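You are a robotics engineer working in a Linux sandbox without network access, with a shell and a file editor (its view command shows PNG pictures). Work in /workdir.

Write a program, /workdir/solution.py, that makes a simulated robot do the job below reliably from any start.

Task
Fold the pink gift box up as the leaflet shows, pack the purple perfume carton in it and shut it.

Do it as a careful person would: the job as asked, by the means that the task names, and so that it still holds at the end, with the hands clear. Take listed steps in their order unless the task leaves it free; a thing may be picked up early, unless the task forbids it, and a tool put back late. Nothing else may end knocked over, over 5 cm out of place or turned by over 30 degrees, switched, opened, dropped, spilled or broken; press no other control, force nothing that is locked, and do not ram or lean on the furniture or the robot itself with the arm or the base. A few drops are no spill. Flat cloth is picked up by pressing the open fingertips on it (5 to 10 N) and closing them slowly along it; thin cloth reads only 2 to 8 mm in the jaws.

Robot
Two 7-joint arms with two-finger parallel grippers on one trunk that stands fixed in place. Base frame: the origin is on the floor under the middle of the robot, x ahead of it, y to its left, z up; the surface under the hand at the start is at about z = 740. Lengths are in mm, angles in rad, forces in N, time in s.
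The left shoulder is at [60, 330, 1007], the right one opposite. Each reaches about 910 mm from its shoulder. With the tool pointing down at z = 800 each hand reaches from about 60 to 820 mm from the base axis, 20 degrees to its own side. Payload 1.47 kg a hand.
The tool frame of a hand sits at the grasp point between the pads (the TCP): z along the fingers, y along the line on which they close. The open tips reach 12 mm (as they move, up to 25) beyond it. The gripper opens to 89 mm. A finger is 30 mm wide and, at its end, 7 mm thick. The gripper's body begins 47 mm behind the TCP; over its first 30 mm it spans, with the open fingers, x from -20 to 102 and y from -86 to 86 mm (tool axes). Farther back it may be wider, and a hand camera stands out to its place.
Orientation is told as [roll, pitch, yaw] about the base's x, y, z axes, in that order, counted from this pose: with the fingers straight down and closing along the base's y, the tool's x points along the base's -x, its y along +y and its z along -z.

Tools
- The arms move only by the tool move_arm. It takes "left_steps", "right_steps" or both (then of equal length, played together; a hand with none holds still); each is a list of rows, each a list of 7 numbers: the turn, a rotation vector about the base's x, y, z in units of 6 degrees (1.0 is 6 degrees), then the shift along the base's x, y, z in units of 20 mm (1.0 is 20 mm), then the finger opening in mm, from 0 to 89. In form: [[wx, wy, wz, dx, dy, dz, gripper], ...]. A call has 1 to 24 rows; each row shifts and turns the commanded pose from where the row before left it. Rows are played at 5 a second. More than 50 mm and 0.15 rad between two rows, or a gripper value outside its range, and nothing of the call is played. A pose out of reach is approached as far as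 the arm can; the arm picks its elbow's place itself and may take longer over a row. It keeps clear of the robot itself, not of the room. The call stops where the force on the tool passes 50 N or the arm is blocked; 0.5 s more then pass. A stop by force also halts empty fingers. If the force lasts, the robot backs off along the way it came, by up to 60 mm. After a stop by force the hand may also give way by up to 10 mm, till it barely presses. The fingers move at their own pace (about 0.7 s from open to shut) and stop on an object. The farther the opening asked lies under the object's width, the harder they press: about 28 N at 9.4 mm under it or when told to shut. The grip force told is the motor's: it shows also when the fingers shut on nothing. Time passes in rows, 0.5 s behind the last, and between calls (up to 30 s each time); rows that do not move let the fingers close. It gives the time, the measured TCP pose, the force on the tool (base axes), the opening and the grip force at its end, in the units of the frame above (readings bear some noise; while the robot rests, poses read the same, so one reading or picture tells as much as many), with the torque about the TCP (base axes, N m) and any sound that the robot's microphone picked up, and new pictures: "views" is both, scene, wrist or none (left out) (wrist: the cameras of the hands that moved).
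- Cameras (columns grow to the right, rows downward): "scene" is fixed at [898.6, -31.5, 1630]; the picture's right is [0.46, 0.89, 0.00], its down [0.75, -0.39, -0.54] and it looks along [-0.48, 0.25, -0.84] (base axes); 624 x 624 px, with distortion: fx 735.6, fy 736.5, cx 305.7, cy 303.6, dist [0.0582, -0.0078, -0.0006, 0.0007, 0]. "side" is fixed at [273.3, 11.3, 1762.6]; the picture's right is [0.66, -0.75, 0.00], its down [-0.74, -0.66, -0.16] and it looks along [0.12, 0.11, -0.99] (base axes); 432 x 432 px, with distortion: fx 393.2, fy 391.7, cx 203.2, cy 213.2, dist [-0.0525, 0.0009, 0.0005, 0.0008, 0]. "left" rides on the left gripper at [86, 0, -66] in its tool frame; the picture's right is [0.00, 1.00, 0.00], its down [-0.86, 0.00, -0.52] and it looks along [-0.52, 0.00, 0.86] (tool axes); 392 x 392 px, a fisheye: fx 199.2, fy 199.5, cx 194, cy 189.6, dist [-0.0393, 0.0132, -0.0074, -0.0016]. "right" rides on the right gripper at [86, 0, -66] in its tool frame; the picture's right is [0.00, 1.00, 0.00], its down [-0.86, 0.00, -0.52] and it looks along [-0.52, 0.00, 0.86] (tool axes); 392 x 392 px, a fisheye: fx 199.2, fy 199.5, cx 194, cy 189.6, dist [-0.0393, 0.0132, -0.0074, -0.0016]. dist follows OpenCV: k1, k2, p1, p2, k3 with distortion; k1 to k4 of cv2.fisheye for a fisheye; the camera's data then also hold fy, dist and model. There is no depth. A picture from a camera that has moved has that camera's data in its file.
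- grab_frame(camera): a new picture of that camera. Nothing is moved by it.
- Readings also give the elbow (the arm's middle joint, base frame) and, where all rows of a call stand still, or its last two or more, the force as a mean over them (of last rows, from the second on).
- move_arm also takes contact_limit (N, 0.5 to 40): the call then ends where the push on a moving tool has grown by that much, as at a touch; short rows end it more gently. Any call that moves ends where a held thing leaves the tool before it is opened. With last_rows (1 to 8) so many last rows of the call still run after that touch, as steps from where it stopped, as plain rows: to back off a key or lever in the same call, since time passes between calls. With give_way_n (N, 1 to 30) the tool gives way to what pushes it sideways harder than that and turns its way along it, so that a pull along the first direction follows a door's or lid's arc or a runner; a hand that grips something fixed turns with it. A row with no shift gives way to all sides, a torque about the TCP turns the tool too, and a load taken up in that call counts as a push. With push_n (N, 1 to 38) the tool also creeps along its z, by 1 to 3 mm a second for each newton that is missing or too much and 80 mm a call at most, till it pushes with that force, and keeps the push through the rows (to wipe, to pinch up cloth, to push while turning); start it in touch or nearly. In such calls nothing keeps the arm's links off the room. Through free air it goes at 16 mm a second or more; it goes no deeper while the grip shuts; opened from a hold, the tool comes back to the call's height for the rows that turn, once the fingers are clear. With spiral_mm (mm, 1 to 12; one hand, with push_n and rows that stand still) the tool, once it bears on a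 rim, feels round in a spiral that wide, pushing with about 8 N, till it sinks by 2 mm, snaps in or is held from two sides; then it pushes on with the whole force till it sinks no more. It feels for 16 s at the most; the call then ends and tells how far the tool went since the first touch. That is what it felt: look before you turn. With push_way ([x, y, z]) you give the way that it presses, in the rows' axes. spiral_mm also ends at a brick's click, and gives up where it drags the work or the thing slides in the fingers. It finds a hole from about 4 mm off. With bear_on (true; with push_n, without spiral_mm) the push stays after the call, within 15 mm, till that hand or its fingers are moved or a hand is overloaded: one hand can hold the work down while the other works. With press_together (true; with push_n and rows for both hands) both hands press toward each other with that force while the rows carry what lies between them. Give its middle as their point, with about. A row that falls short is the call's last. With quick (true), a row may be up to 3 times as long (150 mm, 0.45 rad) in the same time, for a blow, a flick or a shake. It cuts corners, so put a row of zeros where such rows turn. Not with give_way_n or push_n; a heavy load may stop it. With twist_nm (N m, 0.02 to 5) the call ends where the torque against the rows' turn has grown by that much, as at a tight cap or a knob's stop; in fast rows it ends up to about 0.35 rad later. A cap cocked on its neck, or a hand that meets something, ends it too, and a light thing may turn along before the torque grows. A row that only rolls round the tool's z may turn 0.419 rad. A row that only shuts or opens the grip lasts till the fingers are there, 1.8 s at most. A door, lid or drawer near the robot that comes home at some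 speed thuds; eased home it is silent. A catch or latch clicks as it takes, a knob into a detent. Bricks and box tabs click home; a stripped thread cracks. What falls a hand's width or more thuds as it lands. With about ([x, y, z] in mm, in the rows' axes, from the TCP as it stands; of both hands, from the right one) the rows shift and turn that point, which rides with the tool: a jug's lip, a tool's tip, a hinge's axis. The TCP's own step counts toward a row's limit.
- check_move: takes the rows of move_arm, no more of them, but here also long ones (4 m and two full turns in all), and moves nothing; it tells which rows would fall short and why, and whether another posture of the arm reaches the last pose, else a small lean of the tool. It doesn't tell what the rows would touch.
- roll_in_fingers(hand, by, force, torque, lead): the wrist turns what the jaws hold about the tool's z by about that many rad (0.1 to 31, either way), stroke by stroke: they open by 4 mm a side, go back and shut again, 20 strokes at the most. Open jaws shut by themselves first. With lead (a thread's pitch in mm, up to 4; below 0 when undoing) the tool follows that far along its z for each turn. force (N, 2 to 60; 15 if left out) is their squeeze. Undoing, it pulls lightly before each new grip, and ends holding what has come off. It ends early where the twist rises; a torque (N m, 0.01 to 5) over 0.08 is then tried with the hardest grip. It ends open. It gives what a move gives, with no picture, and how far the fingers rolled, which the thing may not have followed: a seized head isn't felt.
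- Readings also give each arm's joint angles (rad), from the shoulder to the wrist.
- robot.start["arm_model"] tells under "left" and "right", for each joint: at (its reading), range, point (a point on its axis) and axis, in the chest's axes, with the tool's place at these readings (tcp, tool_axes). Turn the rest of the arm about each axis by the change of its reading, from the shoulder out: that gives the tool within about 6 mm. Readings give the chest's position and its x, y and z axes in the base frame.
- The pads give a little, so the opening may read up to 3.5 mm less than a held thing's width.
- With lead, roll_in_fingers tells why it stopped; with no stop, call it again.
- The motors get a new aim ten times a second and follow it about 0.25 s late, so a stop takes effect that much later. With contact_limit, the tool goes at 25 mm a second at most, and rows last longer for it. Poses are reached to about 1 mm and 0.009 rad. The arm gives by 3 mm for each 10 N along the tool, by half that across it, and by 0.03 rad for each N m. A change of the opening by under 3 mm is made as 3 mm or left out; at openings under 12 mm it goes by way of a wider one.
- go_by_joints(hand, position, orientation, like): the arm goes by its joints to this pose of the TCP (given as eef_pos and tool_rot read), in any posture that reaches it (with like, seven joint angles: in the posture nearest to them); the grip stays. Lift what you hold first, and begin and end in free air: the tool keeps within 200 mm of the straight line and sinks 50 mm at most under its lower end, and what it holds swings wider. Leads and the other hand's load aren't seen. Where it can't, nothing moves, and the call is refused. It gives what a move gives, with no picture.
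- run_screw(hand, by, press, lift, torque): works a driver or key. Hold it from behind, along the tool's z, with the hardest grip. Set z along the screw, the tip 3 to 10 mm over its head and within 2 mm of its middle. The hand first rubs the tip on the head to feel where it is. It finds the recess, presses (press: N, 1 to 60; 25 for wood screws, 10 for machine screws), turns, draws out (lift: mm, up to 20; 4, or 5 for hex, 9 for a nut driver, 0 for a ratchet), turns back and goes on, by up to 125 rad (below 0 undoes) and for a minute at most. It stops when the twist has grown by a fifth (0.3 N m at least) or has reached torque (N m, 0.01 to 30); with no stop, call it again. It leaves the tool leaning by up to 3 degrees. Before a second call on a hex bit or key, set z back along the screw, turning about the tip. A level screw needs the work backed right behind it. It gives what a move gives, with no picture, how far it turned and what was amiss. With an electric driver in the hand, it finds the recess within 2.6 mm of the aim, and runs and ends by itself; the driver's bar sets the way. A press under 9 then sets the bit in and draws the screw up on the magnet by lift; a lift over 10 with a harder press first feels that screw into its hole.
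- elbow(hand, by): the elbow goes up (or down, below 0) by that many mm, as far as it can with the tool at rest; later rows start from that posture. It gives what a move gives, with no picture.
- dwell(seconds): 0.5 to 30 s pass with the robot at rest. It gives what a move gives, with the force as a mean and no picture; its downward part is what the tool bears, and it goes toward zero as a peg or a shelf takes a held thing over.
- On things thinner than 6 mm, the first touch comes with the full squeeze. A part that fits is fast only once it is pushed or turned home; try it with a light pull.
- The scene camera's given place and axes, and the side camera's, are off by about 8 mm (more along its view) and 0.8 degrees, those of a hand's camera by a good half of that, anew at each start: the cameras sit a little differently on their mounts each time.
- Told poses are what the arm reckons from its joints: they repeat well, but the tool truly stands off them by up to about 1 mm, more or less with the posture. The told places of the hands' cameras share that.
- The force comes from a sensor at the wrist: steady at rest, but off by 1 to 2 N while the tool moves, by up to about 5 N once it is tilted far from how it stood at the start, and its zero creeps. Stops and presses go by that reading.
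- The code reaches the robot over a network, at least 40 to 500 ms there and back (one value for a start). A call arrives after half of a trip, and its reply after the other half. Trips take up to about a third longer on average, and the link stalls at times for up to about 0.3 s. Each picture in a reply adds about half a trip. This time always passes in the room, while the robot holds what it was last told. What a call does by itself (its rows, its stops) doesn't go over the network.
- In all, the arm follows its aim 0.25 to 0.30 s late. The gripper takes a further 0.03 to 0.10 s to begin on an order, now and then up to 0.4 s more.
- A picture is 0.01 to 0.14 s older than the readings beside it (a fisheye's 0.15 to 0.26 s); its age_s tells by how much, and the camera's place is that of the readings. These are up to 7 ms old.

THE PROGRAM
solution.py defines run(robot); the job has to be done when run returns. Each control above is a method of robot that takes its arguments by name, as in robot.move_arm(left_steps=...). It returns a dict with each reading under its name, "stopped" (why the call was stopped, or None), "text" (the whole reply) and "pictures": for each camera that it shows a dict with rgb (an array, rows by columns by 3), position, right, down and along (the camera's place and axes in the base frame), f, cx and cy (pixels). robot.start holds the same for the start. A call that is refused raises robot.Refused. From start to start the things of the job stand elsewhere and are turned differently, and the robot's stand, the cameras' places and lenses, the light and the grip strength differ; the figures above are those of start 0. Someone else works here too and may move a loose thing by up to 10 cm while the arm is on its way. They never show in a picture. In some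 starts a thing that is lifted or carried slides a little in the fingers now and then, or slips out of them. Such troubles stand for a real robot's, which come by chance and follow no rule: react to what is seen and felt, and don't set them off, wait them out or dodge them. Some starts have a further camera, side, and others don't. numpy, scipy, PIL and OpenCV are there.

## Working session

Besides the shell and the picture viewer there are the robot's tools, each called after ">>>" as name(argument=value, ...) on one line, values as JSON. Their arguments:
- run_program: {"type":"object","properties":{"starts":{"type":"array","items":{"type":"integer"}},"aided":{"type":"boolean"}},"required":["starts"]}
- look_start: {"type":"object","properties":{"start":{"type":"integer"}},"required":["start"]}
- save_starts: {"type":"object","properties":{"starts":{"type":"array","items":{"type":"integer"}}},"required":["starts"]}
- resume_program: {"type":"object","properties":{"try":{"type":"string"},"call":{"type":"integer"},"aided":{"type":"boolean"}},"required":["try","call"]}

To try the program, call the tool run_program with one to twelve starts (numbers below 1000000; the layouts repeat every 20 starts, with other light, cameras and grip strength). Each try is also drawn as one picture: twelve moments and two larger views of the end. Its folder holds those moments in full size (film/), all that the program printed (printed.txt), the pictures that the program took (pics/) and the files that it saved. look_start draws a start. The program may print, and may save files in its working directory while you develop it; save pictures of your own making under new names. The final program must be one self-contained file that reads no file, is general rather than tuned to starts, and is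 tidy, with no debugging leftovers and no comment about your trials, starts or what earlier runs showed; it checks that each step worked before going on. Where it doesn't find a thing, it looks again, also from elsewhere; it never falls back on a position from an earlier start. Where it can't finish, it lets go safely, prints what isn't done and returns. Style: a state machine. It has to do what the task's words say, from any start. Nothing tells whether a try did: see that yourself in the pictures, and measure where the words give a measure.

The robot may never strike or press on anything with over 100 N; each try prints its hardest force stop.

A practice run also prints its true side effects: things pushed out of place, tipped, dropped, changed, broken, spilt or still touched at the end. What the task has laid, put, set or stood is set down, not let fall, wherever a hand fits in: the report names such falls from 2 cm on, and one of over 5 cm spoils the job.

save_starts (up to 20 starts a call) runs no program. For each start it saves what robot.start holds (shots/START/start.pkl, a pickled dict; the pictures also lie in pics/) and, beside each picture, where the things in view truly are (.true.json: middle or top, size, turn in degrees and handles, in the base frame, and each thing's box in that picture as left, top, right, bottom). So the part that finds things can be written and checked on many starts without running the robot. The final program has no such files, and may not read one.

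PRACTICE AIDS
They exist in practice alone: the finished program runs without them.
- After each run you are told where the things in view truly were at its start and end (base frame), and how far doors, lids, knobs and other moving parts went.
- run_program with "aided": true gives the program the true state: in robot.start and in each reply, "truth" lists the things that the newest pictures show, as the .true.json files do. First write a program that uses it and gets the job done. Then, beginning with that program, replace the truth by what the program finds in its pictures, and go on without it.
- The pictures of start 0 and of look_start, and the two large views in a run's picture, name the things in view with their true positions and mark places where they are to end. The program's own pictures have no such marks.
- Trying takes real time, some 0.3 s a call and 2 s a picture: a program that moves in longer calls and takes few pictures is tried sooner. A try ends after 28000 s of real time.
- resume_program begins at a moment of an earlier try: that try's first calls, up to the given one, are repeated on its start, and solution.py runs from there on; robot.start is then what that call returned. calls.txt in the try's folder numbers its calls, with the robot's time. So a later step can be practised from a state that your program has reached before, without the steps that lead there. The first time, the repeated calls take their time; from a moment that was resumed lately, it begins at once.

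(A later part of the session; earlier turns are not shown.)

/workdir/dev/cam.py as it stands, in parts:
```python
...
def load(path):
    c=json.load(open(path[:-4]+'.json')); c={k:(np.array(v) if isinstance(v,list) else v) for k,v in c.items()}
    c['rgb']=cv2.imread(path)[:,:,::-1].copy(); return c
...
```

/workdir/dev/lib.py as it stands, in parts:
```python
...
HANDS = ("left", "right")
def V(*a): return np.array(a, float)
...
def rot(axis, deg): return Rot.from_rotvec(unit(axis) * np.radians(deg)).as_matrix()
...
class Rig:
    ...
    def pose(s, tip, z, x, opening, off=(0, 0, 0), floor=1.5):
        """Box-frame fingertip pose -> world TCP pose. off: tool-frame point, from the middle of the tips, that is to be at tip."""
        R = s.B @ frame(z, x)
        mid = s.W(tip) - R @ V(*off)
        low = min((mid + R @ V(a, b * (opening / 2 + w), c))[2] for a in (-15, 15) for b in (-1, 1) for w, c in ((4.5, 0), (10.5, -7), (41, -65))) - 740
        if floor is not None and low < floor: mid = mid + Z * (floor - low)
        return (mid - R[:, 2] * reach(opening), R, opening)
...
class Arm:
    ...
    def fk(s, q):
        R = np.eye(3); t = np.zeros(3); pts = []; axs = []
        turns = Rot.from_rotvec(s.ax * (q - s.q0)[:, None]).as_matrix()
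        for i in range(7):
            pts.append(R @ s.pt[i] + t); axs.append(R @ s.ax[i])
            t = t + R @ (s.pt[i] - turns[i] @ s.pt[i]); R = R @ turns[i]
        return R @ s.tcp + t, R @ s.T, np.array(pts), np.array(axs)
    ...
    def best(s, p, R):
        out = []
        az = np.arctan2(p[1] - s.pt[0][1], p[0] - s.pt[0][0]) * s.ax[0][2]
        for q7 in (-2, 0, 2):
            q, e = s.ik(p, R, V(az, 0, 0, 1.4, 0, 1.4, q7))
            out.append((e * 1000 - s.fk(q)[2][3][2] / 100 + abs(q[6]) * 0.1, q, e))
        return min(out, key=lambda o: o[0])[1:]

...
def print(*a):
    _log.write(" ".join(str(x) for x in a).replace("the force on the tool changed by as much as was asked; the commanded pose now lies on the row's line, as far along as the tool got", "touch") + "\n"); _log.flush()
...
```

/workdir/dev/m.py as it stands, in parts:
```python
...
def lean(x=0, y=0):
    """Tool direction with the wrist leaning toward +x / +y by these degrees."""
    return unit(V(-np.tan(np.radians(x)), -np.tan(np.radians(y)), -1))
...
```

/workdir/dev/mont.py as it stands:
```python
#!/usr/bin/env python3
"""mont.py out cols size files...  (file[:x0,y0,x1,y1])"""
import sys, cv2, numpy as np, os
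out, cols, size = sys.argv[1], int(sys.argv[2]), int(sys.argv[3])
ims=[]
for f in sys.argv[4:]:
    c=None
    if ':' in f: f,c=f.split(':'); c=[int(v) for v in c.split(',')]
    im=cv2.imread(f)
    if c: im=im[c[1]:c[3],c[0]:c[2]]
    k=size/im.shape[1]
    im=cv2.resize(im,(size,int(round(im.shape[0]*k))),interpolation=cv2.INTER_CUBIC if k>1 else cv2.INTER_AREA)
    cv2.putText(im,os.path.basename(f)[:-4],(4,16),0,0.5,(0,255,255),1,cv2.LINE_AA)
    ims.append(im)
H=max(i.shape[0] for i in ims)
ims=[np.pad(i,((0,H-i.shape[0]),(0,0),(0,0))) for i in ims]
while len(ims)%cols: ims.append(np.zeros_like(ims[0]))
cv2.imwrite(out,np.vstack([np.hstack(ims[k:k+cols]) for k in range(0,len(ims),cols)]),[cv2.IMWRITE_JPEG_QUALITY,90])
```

```bash
cd /workdir && cat dev/m.py && cat dev/n.py && cat dev/r2.py && cat dev/mk.sh dev/lg
```

```text
D = V(0, 0, -1)
def lean(x=0, y=0):
    """Tool direction with the wrist leaning toward +x / +y by these degrees."""
    return unit(V(-np.tan(np.radians(x)), -np.tan(np.radians(y)), -1))
def sd(a): return np.sin(np.radians(a))
def cd(a): return np.cos(np.radians(a))
SIDE = {"left": -1, "right": 1}
OTHER = {"left": "right", "right": "left"}
def locate(g, tag=""):
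    g.look("scene", "left", "right", tag=tag); g.box_from_truth()
def tell(g, h, tag, *names):
    g.take(g.r.grab_frame(camera=h))
    print(f"{tag:10s}", g.tip(h), "F", g.B.T @ g.F[h], "w", g.width[h], [g.fresh.get(n, {}).get("now") for n in names])
def rest(g, h):
    return g.pose((SIDE[h] * 220, -60, 200), D, (0, -1, 0), 0)
def away(g, h, d=(0, 0, 120)):
    g.play(**{h: g.shift(h, d)}); g.go(h, rest(g, h))
def hold(g, h, at, z, x, n=22):
    R = frame(z, x); low = min((R @ V(a, b, 0))[2] for a in (-15, 15) for b in (-4.5, 4.5))
    p = V(at[0], at[1], 3 - low)
    g.go(h, g.pose(p - z * 130, z, x, 0))
    g.play(**{h: g.pose(p + Z * 25, z, x, 0)})
    g.play(**{h: g.pose(p + Z * 3, z, x, 0)}, mm=8, settle=1)
    u = unit((V(60, -330 * SIDE[h], 0) - g.pos[h]) * V(1, 1, 0))
    g.bear(h, n, push_way=[float(v) for v in unit(0.33 * u - Z)]); g.say("hold", h)
def unhold(g, h):
    g.cmd[h] = (g.pos[h].copy(), g.R[h].copy())
    g.play(**{h: [g.shift(h, (0, 0, 12)), g.shift(h, Z * 12 - g.B.T @ g.R[h][:, 2] * 130)]}); g.go(h, rest(g, h))
def pad_pose(g, p, out, tilt, cam, op):
    z = -Z * cd(tilt) - out * sd(tilt); R = frame(z, cam)
    return g.pose(p, z, cam, op, off=(0, np.sign(R[:, 1] @ out) * op / 2, 0), floor=-1.5)
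def peel(g, h, hinge, out, radius, angles, force, cam, op=42, tilt=8):
    hinge = V(*hinge); out = V(*out)
    P = lambda r, z: pad_pose(g, hinge + out * r + Z * (z - 1.5), out, tilt, cam, op)
    g.go(h, P(radius + 6, 90)); g.play(**{h: P(radius + 6, 8)}, settle=2)
    g.play(**{h: P(radius + 6, -0.3)}, mm=4, settle=2)
    g.play(**{h: [g.shift(h, (0, 0, 0))] * 16}, push_n=force + 3, push_way=[float(v) for v in g.B @ -out]); g.say("edge", h)
    e = lambda a: out * cd(a) + Z * sd(a)
    top, rows = angles
    way = [g.shift(h, radius * (e(t) - e(0))) for t in np.r_[np.degrees(V(.7, 1.4, 2.5, 4) / radius), np.linspace(0, top, rows + 1)[2:]]]
    g.play(**{h: way}, push_n=force, push_way=[float(v) for v in g.B @ -e(top / 2)], views="wrist")
    print("peeled", g.tip(h), g.B.T @ g.F[h], [g.fresh.get(n, {}).get("now") for n in ("front wall", "back wall", "lid", h + " outer wall", h + " wall top", h + " inner wall")])
def crease_back(g):
    hold(g, "left", (25, 76), lean(-20, 20), (1, 0, 0), 32)
    peel(g, "right", (30, 54, 1.5), (0, -1, 0), 161.3, (42, 16), 10, (1, 0, 0))
    g.play(right=g.shift("right", (0, -60, -45)), mm=10); away(g, "right", (0, -20, 80))
    unhold(g, "left")
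def back_wall(g, top=140):
    hold(g, "right", (30, -30), lean(30, -40), (1, 0, 0))
    locate(g, "held")
    z = lean(-50, 0); x = (0, -1, 0)
    def P(a, r=115, gap=17): return g.pose((-105, 54 + r * cd(a) + gap * sd(a), 1.5 + r * sd(a) - gap * cd(a)), z, x, 0)
    g.go("left", g.pose((-190, 170, 120), z, x, 0))
    g.play(left=g.pose((-145, 175, 15), z, x, 0), settle=1); g.play(left=[g.pose((-140, 175, 5.5), z, x, 0), g.pose((-105, 175, 5.5), z, x, 0)], mm=10)
    last = 14
    for a in (40, 70, 100, 120, top):
        g.play(left=[P(t) for t in np.linspace(last, a, 5)[1:]], settle=1); last = a
        tell(g, "left", f"back {a}", "back wall", "lid", "left lid wing")
    g.play(left=[P(t) for t in np.linspace(top, 55, 8)[1:]])
    g.play(left=g.shift("left", (-90, 0, 30))); g.go("left", rest(g, "left"))
    unhold(g, "right")
def front_wall(g, top=150):
    hold(g, "left", (0, 12), lean(-35, 12), (0, -1, 0), 32)
    peel(g, "right", (30, -54, 1.5), (0, -1, 0), 53.3, (46, 12), 12, (1, 0, 0))
    g.play(right=g.shift("right", (0, -45, 0)), mm=15); tell(g, "right", "free", "front wall")
    z = lean(0, -40)
    def P(theta, r=42):
        u, w = push_point(theta, 40, r); return g.pose((35, -54 + u, 1.5 + w), z, (1, 0, 0), 0)
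    g.play(right=g.pose((35, -130, 30), z, (1, 0, 0), 0), settle=2)
    g.play(right=g.pose((35, -122, 9), z, (1, 0, 0), 0))
    last = 20
    for a in (60, 100, 130, top):
        g.play(right=[P(t) for t in np.linspace(last, a, 6)[1:]], settle=1); last = a
        tell(g, "right", f"front {a}", "front wall")
    g.play(right=g.shift("right", (0, -50, 70)), mm=20); g.go("right", rest(g, "right"))
    unhold(g, "left")
def ears(g, h, top=135):
    s = SIDE[h]; o = OTHER[h]
    hold(g, o, (-s * 10, 0), lean(-s * 25, 0), (0, -1, 0))
    z = lean(s * 40, 0); x = (0, -1, 0)
    for t in (-1, 1):
        def P(a, r=32, gap=14): return g.pose((s * (90 + r * cd(a) + gap * sd(a)), t * (54 - r * sd(a) + gap * cd(a)), 20), z, x, 0)
        g.go(h, g.pose((s * 190, t * 100, 90), z, x, 0))
        g.play(**{h: [g.pose((s * 150, t * 100, 20), z, x, 0), g.pose((s * 122, t * 98, 20), z, x, 0)]})
        last = 0
        for a in (45, 90, top):
            g.play(**{h: [P(b) for b in np.linspace(last, a, 5)[1:]]}, settle=1); last = a
            tell(g, h, f"ear {a}", h + (" front ear" if t < 0 else " back ear"), "front wall" if t < 0 else "back wall")
        g.play(**{h: g.shift(h, (s * 80, -t * 10, 60))}, mm=20)
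    g.go(h, rest(g, h)); unhold(g, o)

def carton(g):
    c = g.parts["purple perfume carton"]; return V(c["centre"][0], c["centre"][1], 740), c["yaw"]
def down(at, z, yaw, op):
    """World pose: fingertips at height z over the table, camera toward this azimuth."""
    return (V(at[0], at[1], 740 + z + reach(op)), frame(D, (cd(yaw), sd(yaw), 0)), op)
def near(a, b, step=180): return b + (a - b + step / 2) % step - step / 2
def park_carton(g):
    at, yaw = carton(g); yaw = near(yaw, 140); h = "right"
    g.go(h, down(at, 140, yaw, 85)); g.play(right=down(at, 12, yaw, 85), mm=20, settle=1)
    p, R, _ = down(at, 12, yaw, 85); p = p + Z * (reach(50) - reach(85))
    g.play(right=(p, R, 60)); g.play(right=(p, R, 48), settle=3); print("grip", g.width[h], g.rep["right_grasp_force"])
    g.play(right=g.shift(h, (0, 0, 60)), mm=15, settle=3); print("weight", g.F[h])
    to = V(g.o[0] - 10, -265, 0)
    g.play(right=down(to, 72, 180, 48), mm=30); g.play(right=down(to, 17, 180, 48), mm=20)
    g.play(right=down(to, 8, 180, 48), mm=3, contact_limit=4); g.say("set", h)
    g.play(right=g.shift(h, (0, 0, 0), 75), settle=2); g.play(right=g.shift(h, (0, 0, 120)))
    g.go(h, rest(g, h))
def yaw_of(g): return np.degrees(np.arctan2(g.B[1, 0], g.B[0, 0]))
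def drag(g, shift, turn):
    h = "left"; yaw = yaw_of(g); at = g.o.copy()
    az = min((yaw - 90, yaw + 90), key=lambda a: abs(near(a + turn / 2, -100, 360) + 100))
    g.go(h, down(at, 90, az, 89)); g.play(left=down(at, 7, az, 89), settle=1)
    g.play(left=[g.shift(h, (0, 0, 0))] * 6, push_n=12); g.say("press", h)
    p0, R0_ = g.cmd[h]
    legs = max(1, int(np.ceil(abs(turn) / 9)))
    way = [(p0 + shift * k / legs + Y * (0 if k == legs else 20 * (-1) ** (k + 1)), rot(Z, turn * k / legs) @ R0_, 89) for k in range(1, legs + 1)]
    for i in range(0, legs, 4):
        g.play(left=[(V(p[0], p[1], g.pos[h][2]), R, o) for p, R, o in way[i:i + 4]], mm=8, push_n=12); g.say("slid", h)
    g.play(left=g.shift(h, (0, 0, 10))); g.play(left=g.shift(h, (0, 0, 100)))
def square(g, to):
    for i in range(5):
        turn = near(-90 - yaw_of(g), 0, 360); shift = V(to[0] - g.o[0], to[1] - g.o[1], 0)
        print("square", g.o, yaw_of(g))
        if abs(turn) < 8 and np.linalg.norm(shift) < 15: break
        drag(g, shift * 1.2, np.clip(turn * 2, -100, 100)); locate(g)
    g.go("left", rest(g, "left"))

TIP = np.array([(a, b, c) for a in (-15, 15) for b, c in ((-4.5, 0), (4.5, 0), (-10.5, -7), (10.5, -7))])
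def touch(g, p, n, z, x):
    """Closed fingers just touching the plane through p with normal n, at p."""
    C = TIP @ frame(z, x).T; d = C @ n
    return g.pose(V(*p) - n * d.min(), z, x, 0)
def raise_lid(g):
    hold(g, "right", (10, -5), lean(30, -35), (1, 0, 0), 25)
    locate(g, "held")
    z = lean(-50, 0); x = (0, -1, 0)
    def P(a, r=115, gap=17): return g.pose((-100, 54 + r * cd(a) + gap * sd(a), 1.5 + r * sd(a) - gap * cd(a)), z, x, 0)
    g.go("left", g.pose((-190, 170, 120), z, x, 0))
    g.play(left=g.pose((-145, 172, 15), z, x, 0), settle=1); g.play(left=[g.pose((-140, 172, 6), z, x, 0), g.pose((-100, 172, 6), z, x, 0)], mm=10)
    last = 12
    for a in (40, 75, 115):
        g.play(left=[P(t) for t in np.linspace(last, a, 7)[1:]], settle=1); last = a
        tell(g, "left", f"back {a}", "back wall", "lid", "left lid wing")
    g.play(left=[P(t) for t in np.linspace(115, 45, 8)[1:]])
    g.play(left=g.shift("left", (-90, 0, 30))); unhold(g, "right")
def corner(g, a, op, back=0, cam=-1, gam=40):
    e = V(0, cd(a), sd(a)); z = X * cd(gam) - e * sd(gam)
    return g.pose(V(-62, 54, 1.5) + e * 146 - z * back, z, cam * (X * sd(gam) + e * cd(gam)), op)
def press(g, h, way, n=27, rows=16):
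    g.play(**{h: [g.shift(h, (0, 0, 0))] * rows}, push_n=n, push_way=[float(v) for v in unit(way)])
def own(g, h): return unit((V(60, -330 * SIDE[h], 0) - g.pos[h]) * V(1, 1, 0))
def deepen(g, to=(500, 140)):
    a = g.parts["back wall"]["now"]
    g.go("left", corner(g, a, 60, 70)); g.play(left=corner(g, a, 60, 4), mm=20, settle=1)
    g.play(left=corner(g, a, 0), settle=4); g.say("pinch", "left")
    g.play(left=[corner(g, t, 0) for t in np.linspace(a, 88, 6)[1:]])
    g.o = g.o + Z * 4; g.play(left=corner(g, 88, 0))
    g.o = V(*to, 744); g.B = rot(Z, -90); g.play(left=corner(g, 88, 0), mm=12, rad=0.06)
    g.o = g.o - Z * 4; g.play(left=corner(g, 88, 0), settle=1); g.look("scene", "right", tag="moved")
    g.play(left=[corner(g, t, 0) for t in np.linspace(88, 140, 9)[1:]], settle=2, loaded=True); g.look("scene", "right", tag="140"); print(g.q["left"] * 57.3)
    z = lean(5, 12); x = (1, 0, 0)
    def Q(a, gap=0, r=46):
        n = V(0, sd(a), -cd(a)); return touch(g, V(30, 54 + r * cd(a), 1.5 + r * sd(a)) + (1.5 + gap) * n, n, z, x)
    g.go("right", g.pose((50, 50, 130), z, x, 0)); g.play(right=Q(137, 10)); g.play(right=[Q(137), Q(142), Q(146)], settle=1, loaded=True); g.look("scene", "right", tag="taken"); g.say("")
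    g.play(left=corner(g, 149, 36, 2), settle=2)
    g.play(right=[Q(150), Q(154), Q(158)], settle=1, loaded=True); g.look("scene", "right", tag="158"); g.say("")
    press(g, "right", 0.2 * own(g, "right") - Z); g.look("scene", "right", tag="pressed"); g.say("")
    g.play(right=[Q(150), Q(143)], loaded=True); g.play(left=corner(g, 143, 0), settle=3); g.say("repinched")
    g.play(right=[Q(135, 10), g.pose((90, 60, 150), z, x, 0)]); g.play(right=g.pose((260, 0, 220), D, x, 0))
    g.play(left=[corner(g, t, 0) for t in np.linspace(143, 90, 9)[1:]], settle=2); g.look("scene", "left", "right", tag="upright")
def front_wall(g, top=156):
    a = 90; tip_back = 30
    z = lean(0, -52)
    g.go("right", g.pose((40, -150, 40), z, (1, 0, 0), 0))
    g.play(left=[corner(g, b, 0) for b in np.linspace(a, a - tip_back, 7)[1:]], settle=2); g.look("scene", "right", "left", tag="tipped"); g.say("tipped")
    print({k: (g.L(v["centre"]), v.get("tilt")) for k, v in g.parts.items() if k in ("front wall", "pink gift box")})
    g.play(right=g.pose((40, -125, 9), z, (1, 0, 0), 0), settle=1); g.play(right=g.pose((40, -88, 6.5), z, (1, 0, 0), 0), mm=10)
    g.play(left=[corner(g, b, 0) for b in np.linspace(a - tip_back, a - 12, 4)[1:]], settle=1)
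    g.play(left=corner(g, a - 12, 50, 2), settle=3); g.play(left=corner(g, a - 12, 50, 75)); g.look("scene", "right", tag="laid")
    zz = lean(-25, 0); xx = (0, -1, 0)
    g.play(left=g.shift("left", (-30, -100, 20), 0)); g.go("left", g.pose((-70, -15, 150), zz, xx, 0)); g.play(left=g.pose((-22, 5, 34), zz, xx, 0), settle=1)
    g.play(left=g.pose((-22, 14, 6.5), zz, xx, 0), mm=4, settle=1)
    u = unit((V(60, 330, 0) - g.pos["left"]) * V(1, 1, 0))
    g.bear("left", 24, push_way=[float(v) for v in unit(0.33 * u - Z)]); g.say("hold"); g.look("scene", "right", tag="pressed"); g.box_from_truth()
    def P(theta, r=42):
        tilt = np.interp(theta, (30, 70), (52, 40))
        u, w = push_point(theta, tilt, np.interp(theta, (30, 70), (33, r))); return g.pose((40, -54 + u, 1.5 + w), lean(0, -tilt), (1, 0, 0), 0)
    last = 35
    for a in (70, 100, 130, top):
        g.play(right=[P(t) for t in np.linspace(last, a, 6)[1:]], settle=1, loaded=True); last = a
        tell(g, "right", f"front {a}", "front wall")
    press(g, "right", 0.2 * own(g, "right") - Z); tell(g, "right", f"pressed", "front wall", "right front ear")
    g.play(right=[P(t) for t in np.linspace(top, 70, 6)[1:]] + [g.pose((60, -150, 90), lean(0, -40), (1, 0, 0), 0)]); g.go("right", rest(g, "right"))
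    unhold(g, "left")
def ear_pose(s, t, phi, wall=88, r=33, v=16, gap=0):
    up = V(0, t * cd(wall), sd(wall)); inw = V(0, -t * sd(wall), cd(wall))
    e = X * s * cd(phi) + inw * sd(phi); n = X * s * sd(phi) - inw * cd(phi)
    if t < 0: z = lean(s * np.interp(phi, (-60, -20, 30, 90), (25, 42, 42, 35)), np.interp(phi, (-60, 0, 60, 150), (-14, -8, -6, 2)))
    else: z = lean(s * np.interp(phi, (-60, -20, 30, 80, 130), (38, 45, 50, 50, 35)), np.interp(phi, (-60, 0, 50, 90, 150), (22, 10, 0, -10, -22)))
    x = V(0, -1, 0)
    C = TIP @ frame(z, x).T
    p = V(s * 90, t * 54, 1.5) + up * v + e * r + n * (1.5 + gap - (C @ n).min())
    return p, z, x
def fold_ears(g, h, top=155):
    s = SIDE[h]
    for t in (1, -1):
        P = lambda phi, **k: g.pose(*ear_pose(s, t, phi, **k), 0)
        p, z, x = ear_pose(s, t, -55, gap=10)
        g.go(h, g.pose(p + V(s * 110, t * 10, 70), z, x, 0)); g.play(**{h: [g.pose(p + V(s * 10, t * 15, 50), z, x, 0), P(-55, gap=10)]}, mm=25)
        last = -55
        for a in (0, 45, 100, top):
            g.play(**{h: [P(b) for b in np.linspace(last, a, 5)[1:]]}, settle=1); last = a
            tell(g, h, f"ear {a}", h + (" front ear" if t < 0 else " back ear"), "front wall" if t < 0 else "back wall")
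        g.play(**{h: [P(b) for b in (140, 120, 100, 80)] + [g.pose(ear_pose(s, t, 80)[0] + V(s * 60, 0, 55), *ear_pose(s, t, 80)[1:], 0)]})
    g.go(h, rest(g, h))
def hold_in(g, h, n=22):
    s = SIDE[h]; hold(g, h, (s * 12, -3), lean(s * 15, 0), (0, -1, 0), n)
def hold_far(g, h, n=22):
    s = SIDE[h]; hold(g, h, (s * 42, -3), lean(s * 22, 0), (s, 0, 0), n)
def chain(g, h, tag):
    got = {}
    for c in (h, OTHER[h], "scene"):
        g.take(g.r.grab_frame(camera=c)); got.update(g.fresh)
    v = lambda n: got.get(n, {}).get("now")
    print(f"{tag:9s}", g.tip(h), "F", g.B.T @ g.F[h], "w", g.width[h], "ABC", [v(h + n) for n in (" outer wall", " wall top", " inner wall")], "ears", v(h + " front ear"), v(h + " back ear"), "walls", v("front wall"), v("back wall"), g.L(got["pink gift box"]["centre"]) if "pink gift box" in got else None)
def peel3(g, h, s, cam, force=7, op=42, tilt=8):
    out = X * s; P = lambda x, z: pad_pose(g, V(s * x, 0, z), out, tilt, cam, op)
    pad = lambda: g.L(g.pos[h] + g.R[h] @ V(0, np.sign((g.B.T @ g.R[h])[:, 1] @ out) * g.width[h] / 2, reach(g.width[h])))
    g.go(h, P(213, 60)); g.play(**{h: P(212, 8)}, settle=2); f0 = g.F[h].copy()
    g.play(**{h: P(212, -0.3)}, mm=4, settle=2, loaded=True)
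    g.play(**{h: [g.shift(h, (0, 0, 0))] * 16}, push_n=force, push_way=[float(v) for v in g.B @ -out]); print("p1", pad(), g.B.T @ g.F[h])
    e = lambda a: out * cd(a) + Z * sd(a); last = 0
    for a, rows, f in ((6, 4, 7), (20, 4, 8), (40, 5, 9), (60, 5, 9)):
        way = [g.shift(h, 55 * (e(t) - e(last))) for t in np.linspace(last, a, rows + 1)[1:]]
        g.play(**{h: way}, push_n=f, push_way=[float(v) for v in g.B @ -e((a + last) / 2)]); last = a
        chain(g, h, f"peel {a} {pad()}")
        if np.linalg.norm(g.F[h] - f0) < 2: break
    g.play(**{h: [g.shift(h, out * 20 + Z * 2), g.shift(h, out * 50 - Z * 5)]}, mm=12); chain(g, h, "peeled")
    return last >= 40
def roll_in(g, h):
    s = SIDE[h]; cam = (0, -1, 0)
    def P(a, r=95):
        tilt = np.interp(a, (20, 90), (38, 8)); u, w = push_point(a, tilt, r, 111.4)
        return g.pose((s * (93.2 - u), 0, 1.5 + w), lean(s * tilt, 0), cam, 0)
    g.play(**{h: g.pose((s * 218, 0, 20), lean(s * 38, 0), cam, 0)}, settle=2)
    g.play(**{h: [g.pose((s * 212, 0, 6), lean(s * 38, 0), cam, 0), g.pose((s * 188, 0, 6), lean(s * 38, 0), cam, 0)]}, mm=8); chain(g, h, "under")
    g.play(**{h: [P(a) for a in np.linspace(22, 90, 12)]}, settle=1); chain(g, h, "up")
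    F = lambda x, z, op: g.pose((s * (x + op / 2), 0, z), D, cam, op)
    g.play(**{h: [F(88, 93, op) for op in (14, 14, 24, 24, 34, 34, 44, 44)]}, settle=1); chain(g, h, "open")
    def Q(b, r=37):
        e = V(-sd(b), cd(b)); n = V(cd(b), sd(b)); c = V(np.interp(b, (0, 90, 180), (93.2, 89, 86.3)), np.interp(b, (0, 90, 180), (61.5, 58, 54.6)))
        p = c + e * r + 1.5 * n
        low = min(V(*k) @ n for k in ((0, 0), (-4.5, 0), (-10.5, 7)))
        return p - n * low
    last = 25
    for b in (60, 90, 120, 145):
        way = []
        for t in np.linspace(last, b, 6)[1:]:
            x, z = Q(t); way.append(F(x, z, float(min(44, round(97 - x))) if t > 100 else 44))
        g.play(**{h: way}, settle=1, loaded=b > 80); last = b; chain(g, h, f"over {b}")
    unhold(g, OTHER[h])
    for op, z in ((22, 17), (15, 15), (0, 15)):
        g.play(**{h: [F(min(96 - op, 89.75 - op / 2), z, op)] * 2}, settle=3, loaded=True); chain(g, h, f"pinch {op}"); print("   ", g.rep[h + "_grasp_force"])
    g.play(**{h: F(89.75 - 13, 15, 26)}, settle=3); chain(g, h, "let go")
    g.play(**{h: g.shift(h, (0, 0, 100))}); g.go(h, rest(g, h))
def run(robot):
    g = Rig(robot); locate(g)
    raise_lid(g); locate(g, "back")
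    if g.parts["back wall"]["now"] < 35: return
    deepen(g)
    front_wall(g); locate(g, "front")
    for h in ("right", "left"):
        hold_in(g, OTHER[h]); fold_ears(g, h); unhold(g, OTHER[h]); locate(g, "ears")
    print("EARS DONE", g.rep["clock"])
    hold_far(g, "right"); locate(g)
    if any(peel3(g, "left", -1, (0, -1, 0)) for _ in range(3)): roll_in(g, "left")
    locate(g, "side")
#!/bin/bash
cat /workdir/dev/lib.py "$@" > /workdir/solution.py
python3 -m py_compile /workdir/solution.py
#!/bin/bash
for d in $(ls -d /workdir/runs/*/ | tail -${1:-1}); do echo $d; cat $d/log.txt; done
```

>>> resume_program(try="023_start3", call=55, aided=true)

```text
start 3: the program ran to its end; ended at 166 s after 35 calls; force stops 1, the hardest at 50 N; side effects: none; picture: runs/036_start3/film.png
truly, at the start (base frame, mm): pink gift box middle [475.0, 142.0, 741.0], turned -97.0 degrees; purple perfume carton middle [557.0, -112.0, 758.0], turned 21.0 degrees; pink gift box inside top [479.0, 142.0, 743.0], turned -97.0 degrees; pink gift box right inner wall middle [452.0, -36.0, 741.0], turned to 0.0 degrees (shut 90.0, open 0.0); pink gift box right wall top middle [456.0, -7.0, 741.0], turned to 0.0 degrees (shut 90.0, open 0.0); pink gift box right back ear middle [539.0, 19.0, 741.0], turned to 0.0 degrees (shut 90.0, open 0.0); pink gift box right outer wall middle [460.0, 23.0, 741.0], turned to -0.0 degrees (shut 90.0, open 0.0); pink gift box right lid wing middle [622.0, 21.0, 741.0], turned to 0.0 degrees (shut 90.0, open 0.0); pink gift box right front ear middle [382.0, 40.0, 741.0], turned to -0.0 degrees (shut 90.0, open 0.0); pink gift box left front ear middle [411.0, 265.0, 741.0], turned to -0.0 degrees (shut 90.0, open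 0.0); pink gift box front wall middle [396.0, 152.0, 741.0], turned to 0.0 degrees (shut 90.0, open 0.0); pink gift box left outer wall middle [491.0, 261.0, 741.0], turned to -0.0 degrees (shut 90.0, open 0.0); pink gift box back wall middle [555.0, 132.0, 741.0], turned to -0.0 degrees (shut 90.0, open 0.0); pink gift box left wall top middle [494.0, 291.0, 741.0], turned to 0.0 degrees (shut 90.0, open 0.0); pink gift box left inner wall middle [498.0, 320.0, 741.0], turned to 0.0 degrees (shut 90.0, open 0.0); pink gift box lid middle [633.0, 122.0, 741.0], turned to -0.0 degrees (shut 90.0, open 0.0)
truly, at the end (base frame, mm): pink gift box middle [467.0, 51.0, 741.0], turned -97.0 degrees; purple perfume carton middle [466.0, -264.0, 758.0], turned 0.0 degrees; pink gift box inside top [471.0, 51.0, 743.0], turned -97.0 degrees; pink gift box left lid wing middle [635.0, 132.0, 772.0], turned to 10.0 degrees (shut 90.0, open 0.0); pink gift box left back ear middle [559.0, 154.0, 748.0], turned to 0.3 degrees (shut 90.0, open 0.0); pink gift box left inner wall middle [489.0, 229.0, 742.0], turned to -0.0 degrees (shut 90.0, open 0.0); pink gift box left wall top middle [486.0, 200.0, 742.0], turned to -0.0 degrees (shut 90.0, open 0.0); pink gift box left outer wall middle [482.0, 170.0, 742.0], turned to 0.1 degrees (shut 90.0, open 0.0); pink gift box right inner wall middle [445.0, -127.0, 742.0], turned to -0.0 degrees (shut 90.0, open 0.0); pink gift box right wall top middle [449.0, -98.0, 742.0], turned to -0.0 degrees (shut 90.0, open 0.0); pink gift box right outer wall middle [453.0, -68.0, 742.0], turned to 0.3 degrees (shut 90.0, open 0.0); pink gift box right front ear middle [375.0, -52.0, 742.0], turned to 0.0 degrees (shut 90.0, open 0.0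); pink gift box lid middle [622.0, 32.0, 768.0], turned to 0.1 degrees (shut 90.0, open 0.0); pink gift box left front ear middle [403.0, 173.0, 742.0], turned to 0.0 degrees (shut 90.0, open 0.0); pink gift box back wall middle [546.0, 41.0, 748.0], turned to 14.7 degrees (shut 90.0, open 0.0); pink gift box right back ear middle [531.0, -71.0, 748.0], turned to 0.4 degrees (shut 90.0, open 0.0)
truly, parts that move: pink gift box right inner wall turns from 90 (shut) to 0 (open) degrees: 0 at the start, 0 to 0 on the way, -0 at the end; pink gift box right wall top turns from 90 (shut) to 0 (open) degrees: 0 at the start, 0 to 0 on the way, -0 at the end; pink gift box right back ear turns from 90 (shut) to 0 (open) degrees: 0 at the start, 0 to 0.4 on the way, 0.4 at the end; pink gift box right outer wall turns from 90 (shut) to 0 (open) degrees: -0 at the start, -0 to 1 on the way, 0.3 at the end; pink gift box right lid wing turns from 90 (shut) to 0 (open) degrees: 0 at the start, 0 to 0.1 on the way, 0.1 at the end; pink gift box right front ear turns from 90 (shut) to 0 (open) degrees: -0 at the start, -0 to -0 on the way, 0 at the end; pink gift box left front ear turns from 90 (shut) to 0 (open) degrees: -0 at the start, -0 to -0 on the way, 0 at the end; pink gift box front wall turns from 90 (shut) to 0 (open) degrees: 0 at the start, 0 to 0.6 on the way, 0.6 at the end
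```

```bash
cd /workdir && dev/lg; tail -12 runs/036_start3/calls.txt
```

```text
/workdir/runs/036_start3/
  >  FW=1 LOW=1 ROW=1 box (array([465.,  60.,   1.]), -89.0, 0)
hold           t=125 R tip[10.5 -5.9  8.8] F[-0.7 -1.7 27.2] w0.0
  > held BW=10 FW=1 LOW=1 ROW=1 box (array([0., 0., 1.]), -89.0, 0)
   OFF left 11.8 0.025
   STOPPED: stopped in row 4 (right hand): the force on the tool passed its limit at 50 N (the readings are from after the
back 40    [-97.6 166.7  27.8] F [-0.6  0.8 -0.8] w 0.0 [14.8, 0.1, 10.6]
back 75    [-100.9  100.2  107.2] F [-0.4  1.6 -1.1] w 0.0 [14.8, None, 10.0]
back 115   [-100.    21.4  113.5] F [-0.4  1.8 -0.9] w 0.0 [14.7, 0.1, 10.0]
  > back BW=15 LLW=10 box (array([9. , 1.8, 1. ]), -97.0, 0)
79 148.4 s grab_frame
80 150.5 s move_arm
81 150.6 s grab_frame
82 152.8 s move_arm
83 154.2 s move_arm
84 155.7 s move_arm
85 156.5 s move_arm
86 162.0 s move_arm
87 165.0 s move_arm
88 165.1 s grab_frame
89 165.3 s grab_frame
90 165.4 s grab_frame
```

View /workdir/runs/036_start3/film.png

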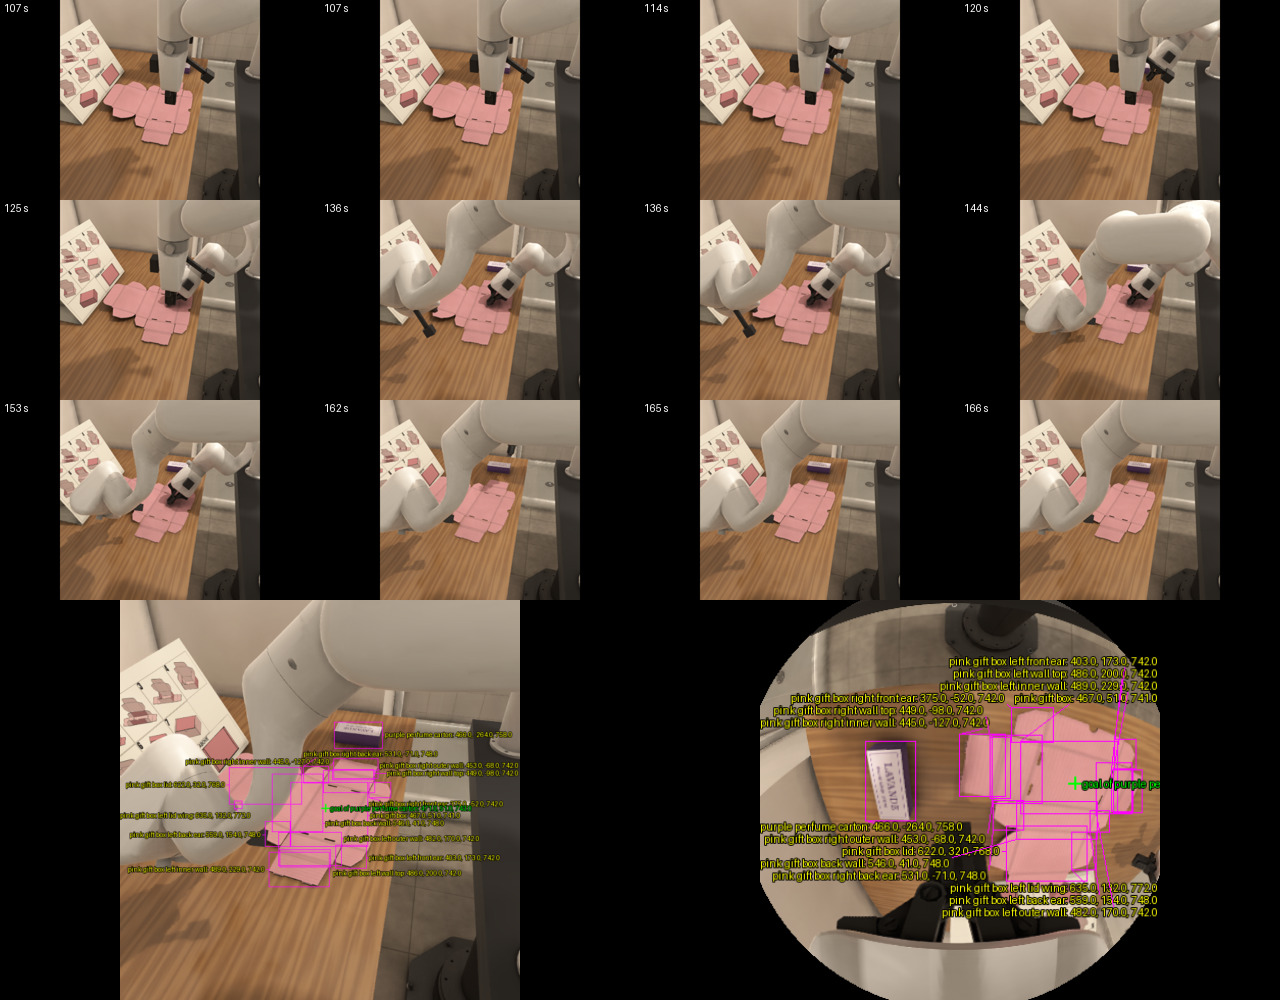

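```bash
cd /workdir && ls runs/035_start3 && head -5 runs/035_start3/log.txt; sed -n 50,62p runs/023_start3/calls.txt; tail -8 runs/023_start3/log.txt; sed -i 's/    g = Rig(robot); locate(g)$/    g = Rig(robot); locate(g); unhold(g, "left"); locate(g)/' dev/r2.py && dev/mk.sh dev/m.py dev/n.py dev/r2.py; cat dev/r2.py
```

```text
calls.txt
film
film.png
log.txt
pics
printed.txt
solution.py
  >  FW=1 LOW=1 ROW=1 box (array([465.,  60.,   1.]), -89.0, 0)
hold           t=125 R tip[10.3 -4.7  8.8] F[-1.7 -0.4 26. ] w0.0
  > held BW=10 FW=1 LOW=1 ROW=1 box (array([0., 0., 1.]), -89.0, 0)
back 40    [-98.8 152.7  62.4] F [-2.3  2.  -2.7] w 0.0 [38.2, 7.0, 16.7]
back 75    [-99.2 100.7 108.9] F [-0.9  3.5 -0.2] w 0.0 [69.2, 7.8, 17.1]
50 101.4 s move_arm
51 102.8 s move_arm
52 106.7 s move_arm
53 106.8 s grab_frame
54 107.0 s grab_frame
55 107.1 s grab_frame
  >   box (array([88.1,  4.8,  2. ]), -89.0, 0)
square [469.  54. 740.] -89.00000000000001
  >   box (array([0., 0., 2.]), -89.0, 0)
[469.  54. 740.] -89.0
hold           t=69 L tip[24.6 75.5  7.1] F[-1.  -3.4 35.8] w0.0
edge           t=85 R tip[ 29.1 -83.5   3.2] F[  3.3 -13.    5.9] w44.9
peeled [ 29.1 -40.  112.6] [ 0.  -5.1  2.1] [8.4, 39.8, 0.2, 3.8, -0.0, None]
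  > creased FW=1 LOW=1 ROW=1 box (array([-6.1, -3.9,  1. ]), -89.0, 0)
def run(robot):
    g = Rig(robot); locate(g); unhold(g, "left"); locate(g)
    raise_lid(g); locate(g, "back")
    if g.parts["back wall"]["now"] < 35: return
    deepen(g)
    front_wall(g); locate(g, "front")
    for h in ("right", "left"):
        hold_in(g, OTHER[h]); fold_ears(g, h); unhold(g, OTHER[h]); locate(g, "ears")
    print("EARS DONE", g.rep["clock"])
    hold_far(g, "right"); locate(g)
    if any(peel3(g, "left", -1, (0, -1, 0)) for _ in range(3)): roll_in(g, "left")
    locate(g, "side")
```

```bash
cd /workdir && cat runs/036_start3/printed.txt | cut -c1-400; diff <(sed -n '/^def raise_lid/,/^def corner/p' runs/035_start3/solution.py) <(sed -n '/^def raise_lid/,/^def corner/p' runs/036_start3/solution.py); diff runs/035_start3/solution.py runs/036_start3/solution.py | head -40; sed -n 56,90p runs/036_start3/calls.txt | tr '\n' ';'; echo; sed -n 56,90p runs/035_start3/calls.txt | tr '\n' ';'; ls runs/036_start3/pics | head -30
```

```text
353c353
< def press(g, h, way, n=18, rows=12):
---
> def press(g, h, way, n=27, rows=16):
366c366
<     def Q(a, gap=0, r=44):
---
>     def Q(a, gap=0, r=46):
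402c402,404
<     z = lean(s * np.interp(phi, (-60, -20, 30, 90), (25, 45, 45, 35)), t * np.interp(phi, (-60, 0, 60, 150), (14, 8, 3, -14))); x = V(0, -1, 0)
---
>     if t < 0: z = lean(s * np.interp(phi, (-60, -20, 30, 90), (25, 42, 42, 35)), np.interp(phi, (-60, 0, 60, 150), (-14, -8, -6, 2)))
>     else: z = lean(s * np.interp(phi, (-60, -20, 30, 80, 130), (38, 45, 50, 50, 35)), np.interp(phi, (-60, 0, 50, 90, 150), (22, 10, 0, -10, -22)))
>     x = V(0, -1, 0)
406c408
< def fold_ears(g, h, top=160):
---
> def fold_ears(g, h, top=155):
408c410
<     for t in (-1, 1):
---
>     for t in (1, -1):
428,433c430,443
< def side_wall(g, h):
<     s = SIDE[h]; cam = (0, -1, 0)
<     for force, tilt in ((7, 8), (7, 5), (9, 8), (6, 12)):
<         if peel2(g, h, (s * 93.2, 0, 1.5), (s, 0, 0), 111.4, force, cam, tilt=tilt): break
<     else: return
<     g.play(**{h: g.shift(h, (s * 55, 0, -25))}, mm=15); chain(g, h, "peeled")
---
> def peel3(g, h, s, cam, force=7, op=42, tilt=8):
>     out = X * s; P = lambda x, z: pad_pose(g, V(s * x, 0, z), out, tilt, cam, op)
>     pad = lambda: g.L(g.pos[h] + g.R[h] @ V(0, np.sign((g.B.T @ g.R[h])[:, 1] @ out) * g.width[h] / 2, reach(g.width[h])))
>     g.go(h, P(213, 60)); g.play(**{h: P(212, 8)}, settle=2); f0 = g.F[h].copy()
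>     g.play(**{h: P(212, -0.3)}, mm=4, settle=2, loaded=True)
>     g.play(**{h: [g.shift(h, (0, 0, 0))] * 16}, push_n=force, push_way=[float(v) for v in g.B @ -out]); print("p1", pad(), g.B.T @ g.F[h])
>     e = lambda a: out * cd(a) + Z * sd(a); last = 0
>     for a, rows, f in ((6, 4, 7), (20, 4, 8), (40, 5, 9), (60, 5, 9)):
>         way = [g.shift(h, 55 * (e(t) - e(last))) for t in np.linspace(last, a, rows + 1)[1:]]
>         g.play(**{h: way}, push_n=f, push_way=[float(v) for v in g.B @ -e((a + last) / 2)]); last = a
56 107.3 s grab_frame;57 107.4 s grab_frame;58 107.5 s grab_frame;59 113.9 s move_arm;60 119.1 s move_arm;61 120.0 s move_arm;62 121.2 s move_arm;63 122.7 s move_arm;64 124.9 s move_arm;65 125.0 s grab_frame;66 125.2 s grab_frame;67 125.3 s grab_frame;68 130.8 s move_arm;69 136.3 s move_arm;70 138.7 s move_arm;71 139.5 s move_arm;72 141.1 s move_arm;73 143.0 s move_arm;74 143.8 s move_arm;75 144.6 s move_arm;76 145.9 s move_arm;77 146.0 s grab_frame;78 148.3 s move_arm;79 148.4 s grab_frame;80 150.5 s move_arm;81 150.6 s grab_frame;82 152.8 s move_arm;83 154.2 s move_arm;84 155.7 s move_arm;85 156.5 s move_arm;86 162.0 s move_arm;87 165.0 s move_arm;88 165.1 s grab_frame;89 165.3 s grab_frame;90 165.4 s grab_frame;
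56 107.2 s grab_frame;57 107.4 s grab_frame;58 107.5 s grab_frame;59 113.1 s move_arm;60 119.1 s move_arm;61 119.9 s move_arm;62 121.2 s move_arm;63 122.7 s move_arm;64 124.9 s move_arm;65 125.0 s grab_frame;66 125.1 s grab_frame;67 125.3 s grab_frame;68 130.8 s move_arm;69 136.2 s move_arm;70 138.8 s move_arm;71 139.7 s move_arm;72 141.9 s move_arm;73 143.9 s move_arm;74 146.0 s move_arm;75 146.1 s grab_frame;76 148.2 s move_arm;77 148.2 s grab_frame;78 150.3 s move_arm;79 150.4 s grab_frame;80 152.5 s move_arm;81 154.5 s move_arm;82 156.0 s move_arm;83 156.8 s move_arm;84 157.7 s move_arm;85 163.2 s move_arm;86 166.2 s move_arm;87 167.1 s move_arm;88 167.2 s grab_frame;89 167.3 s grab_frame;90 167.4 s grab_frame;074_right.json
074_right.png
075_scene.json
075_scene.png
076_left.json
076_left.png
077_right.json
077_right.png
086_scene.json
086_scene.png
087_left.json
087_left.png
088_right.json
088_right.png
100_left.json
100_left.png
102_left.json
102_left.png
104_left.json
104_left.png
113_scene.json
113_scene.png
114_left.json
114_left.png
115_right.json
115_right.png
```

```bash
cd /workdir && ls runs/036_start3/film runs/035_start3/film; python3 dev/mont.py /tmp/m.png 3 420 runs/036_start3/film/0[5-8]*.png runs/036_start3/pics/088_right.png runs/036_start3/pics/100_left.png
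```

```text
runs/035_start3/film:
00_107s.png
01_113s.png
02_136s.png
03_152s.png
04_167s.png
05_180s.png
06_194s.png
07_201s.png
08_212s.png
09_227s.png
10_259s.png
11_269s.png

runs/036_start3/film:
00_107s.png
01_107s.png
02_114s.png
03_120s.png
04_125s.png
05_136s.png
06_136s.png
07_144s.png
08_153s.png
09_162s.png
10_165s.png
11_166s.png
```

View /tmp/m.png

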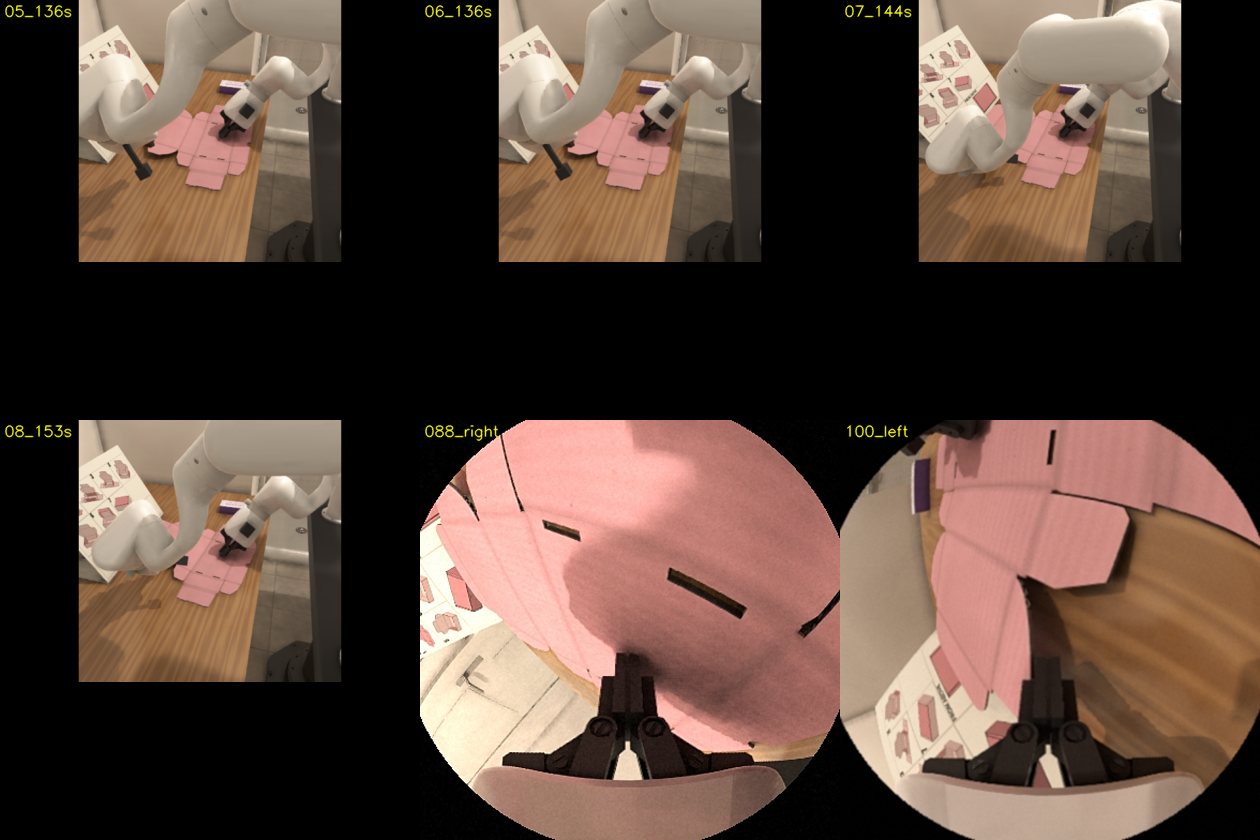

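```bash
cd /workdir && cat > /tmp/a.py <<'E'
import pickle,sys,os
os.chdir('/tmp')
exec(open('/workdir/dev/lib.py').read().split('_log = open')[0]); exec(open('/workdir/dev/m.py').read())
m=pickle.load(open('/workdir/shots/3/start.pkl','rb'))['arm_model']
A={h:Arm(m[h],V(0,0,1007)) for h in HANDS}
print(np.degrees(A['left'].lim).T)
class G(Rig):
    def __init__(s): s.o=V(465,60,740); s.B=rot(Z,-90)
g=G()
for o in ((465,60),(500,140),(400,240),(500,-40)):
  g.o=V(*o,740)
  for z,x in ((lean(-50,0),(0,-1,0)),(lean(-50,0),(0,1,0)),(lean(-50,0),(-1,0,0)),(lean(-50,0),(1,0,0))):
    for tip in ((-140,172,6),(-100,20,113)):
        p,R,_=g.pose(tip,z,x,0); q,e=A['left'].best(p,R); print(o,x,tip,np.degrees(q).round(),round(e,3),A['left'].fk(q)[2][3].round())
E
python3 /tmp/a.py
```

```text
[[-175. -116. -175.   -3. -175.  -95. -175.]
 [ 175.  118.  175.  181.  175.  178.  175.]]
(465, 60) (0, -1, 0) (-140, 172, 6) [ -8.  46.   4.  95.  57.  61. 137.] 0.0 [ 304.  359. 1175.]
(465, 60) (0, -1, 0) (-100, 20, 113) [  0.   9.  -1. 133.  62.  60. 136.] 0.0 [ 157.  330. 1288.]
(465, 60) (0, 1, 0) (-140, 172, 6) [ -8.  46.   4.  95.  57.  61. -43.] 0.0 [ 304.  359. 1175.]
(465, 60) (0, 1, 0) (-100, 20, 113) [ -0.   9.  -0. 133.  62.  60. -44.] 0.0 [ 157.  331. 1288.]
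(465, 60) (-1, 0, 0) (-140, 172, 6) [-8. 45.  4. 95. 56. 62. 47.] 0.0 [ 301.  359. 1179.]
(465, 60) (-1, 0, 0) (-100, 20, 113) [  3.   9.  -3. 133.  63.  60.  46.] 0.0 [ 157.  328. 1288.]
(465, 60) (1, 0, 0) (-140, 172, 6) [  -8.   45.    4.   95.   56.   62. -133.] 0.0 [ 302.  359. 1179.]
(465, 60) (1, 0, 0) (-100, 20, 113) [   1.    9.   -2.  133.   62.   60. -134.] 0.0 [ 157.  330. 1288.]
(500, 140) (0, -1, 0) (-140, 172, 6) [-15.  54.   4.  80.  49.  70. 140.] 0.0 [ 319.  398. 1138.]
(500, 140) (0, -1, 0) (-100, 20, 113) [-13.  16.   2. 123.  54.  67. 135.] 0.0 [ 187.  358. 1275.]
(500, 140) (0, 1, 0) (-140, 172, 6) [-15.  54.   4.  80.  49.  70. -41.] 0.0 [ 318.  397. 1138.]
(500, 140) (0, 1, 0) (-100, 20, 113) [-13.  16.   2. 123.  54.  67. -45.] 0.0 [ 187.  358. 1275.]
(500, 140) (-1, 0, 0) (-140, 172, 6) [-15.  53.   4.  80.  49.  70.  50.] 0.0 [ 317.  397. 1142.]
(500, 140) (-1, 0, 0) (-100, 20, 113) [-12.  16.   0. 123.  54.  68.  45.] 0.0 [ 188.  356. 1275.]
(500, 140) (1, 0, 0) (-140, 172, 6) [ -15.   53.    4.   80.   49.   70. -130.] 0.0 [ 317.  397. 1142.]
(500, 140) (1, 0, 0) (-100, 20, 113) [ -13.   16.    1.  123.   54.   67. -135.] 0.0 [ 188.  357. 1275.]
(400, 240) (0, -1, 0) (-140, 172, 6) [-28.  43.   3.  98.  45.  72. 128.] 0.0 [ 273.  438. 1184.]
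(400, 240) (0, -1, 0) (-100, 20, 113) [-27.   7.  -3. 134.  44.  75. 125.] 0.0 [ 136.  371. 1292.]
(400, 240) (0, 1, 0) (-140, 172, 6) [-28.  43.   3.  98.  45.  72. -52.] 0.0 [ 273.  438. 1184.]
(400, 240) (0, 1, 0) (-100, 20, 113) [-27.   7.  -2. 134.  44.  75. -55.] 0.0 [ 136.  371. 1292.]
(400, 240) (-1, 0, 0) (-140, 172, 6) [-28.  42.   3.  98.  45.  72.  38.] 0.0 [ 271.  437. 1188.]
(400, 240) (-1, 0, 0) (-100, 20, 113) [-24.   7.  -6. 134.  44.  75.  34.] 0.0 [ 137.  370. 1292.]
(400, 240) (1, 0, 0) (-140, 172, 6) [ -28.   42.    3.   98.   45.   72. -142.] 0.0 [ 271.  437. 1188.]
(400, 240) (1, 0, 0) (-100, 20, 113) [ -26.    7.   -4.  134.   44.   75. -145.] 0.0 [ 137.  371. 1292.]
(500, -40) (0, -1, 0) (-140, 172, 6) [  2.  51.   4.  85.  60.  57. 144.] 0.0 [ 321.  315. 1150.]
(500, -40) (0, -1, 0) (-100, 20, 113) [ 11.  16.   2. 124.  69.  53. 142.] 0.0 [ 188.  303. 1275.]
(500, -40) (0, 1, 0) (-140, 172, 6) [  2.  51.   4.  85.  60.  57. -36.] 0.0 [ 321.  315. 1150.]
(500, -40) (0, 1, 0) (-100, 20, 113) [ 11.  16.   2. 124.  69.  53. -38.] 0.0 [ 187.  303. 1275.]
(500, -40) (-1, 0, 0) (-140, 172, 6) [ 2. 50.  4. 86. 60. 57. 55.] 0.0 [ 319.  316. 1154.]
(500, -40) (-1, 0, 0) (-100, 20, 113) [ 12.  16.   1. 124.  69.  53.  52.] 0.0 [ 187.  302. 1275.]
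(500, -40) (1, 0, 0) (-140, 172, 6) [   3.   50.    4.   86.   60.   58. -125.] 0.0 [ 319.  315. 1154.]
(500, -40) (1, 0, 0) (-100, 20, 113) [  11.   16.    2.  124.   69.   53. -128.] 0.0 [ 187.  303. 1275.]
```

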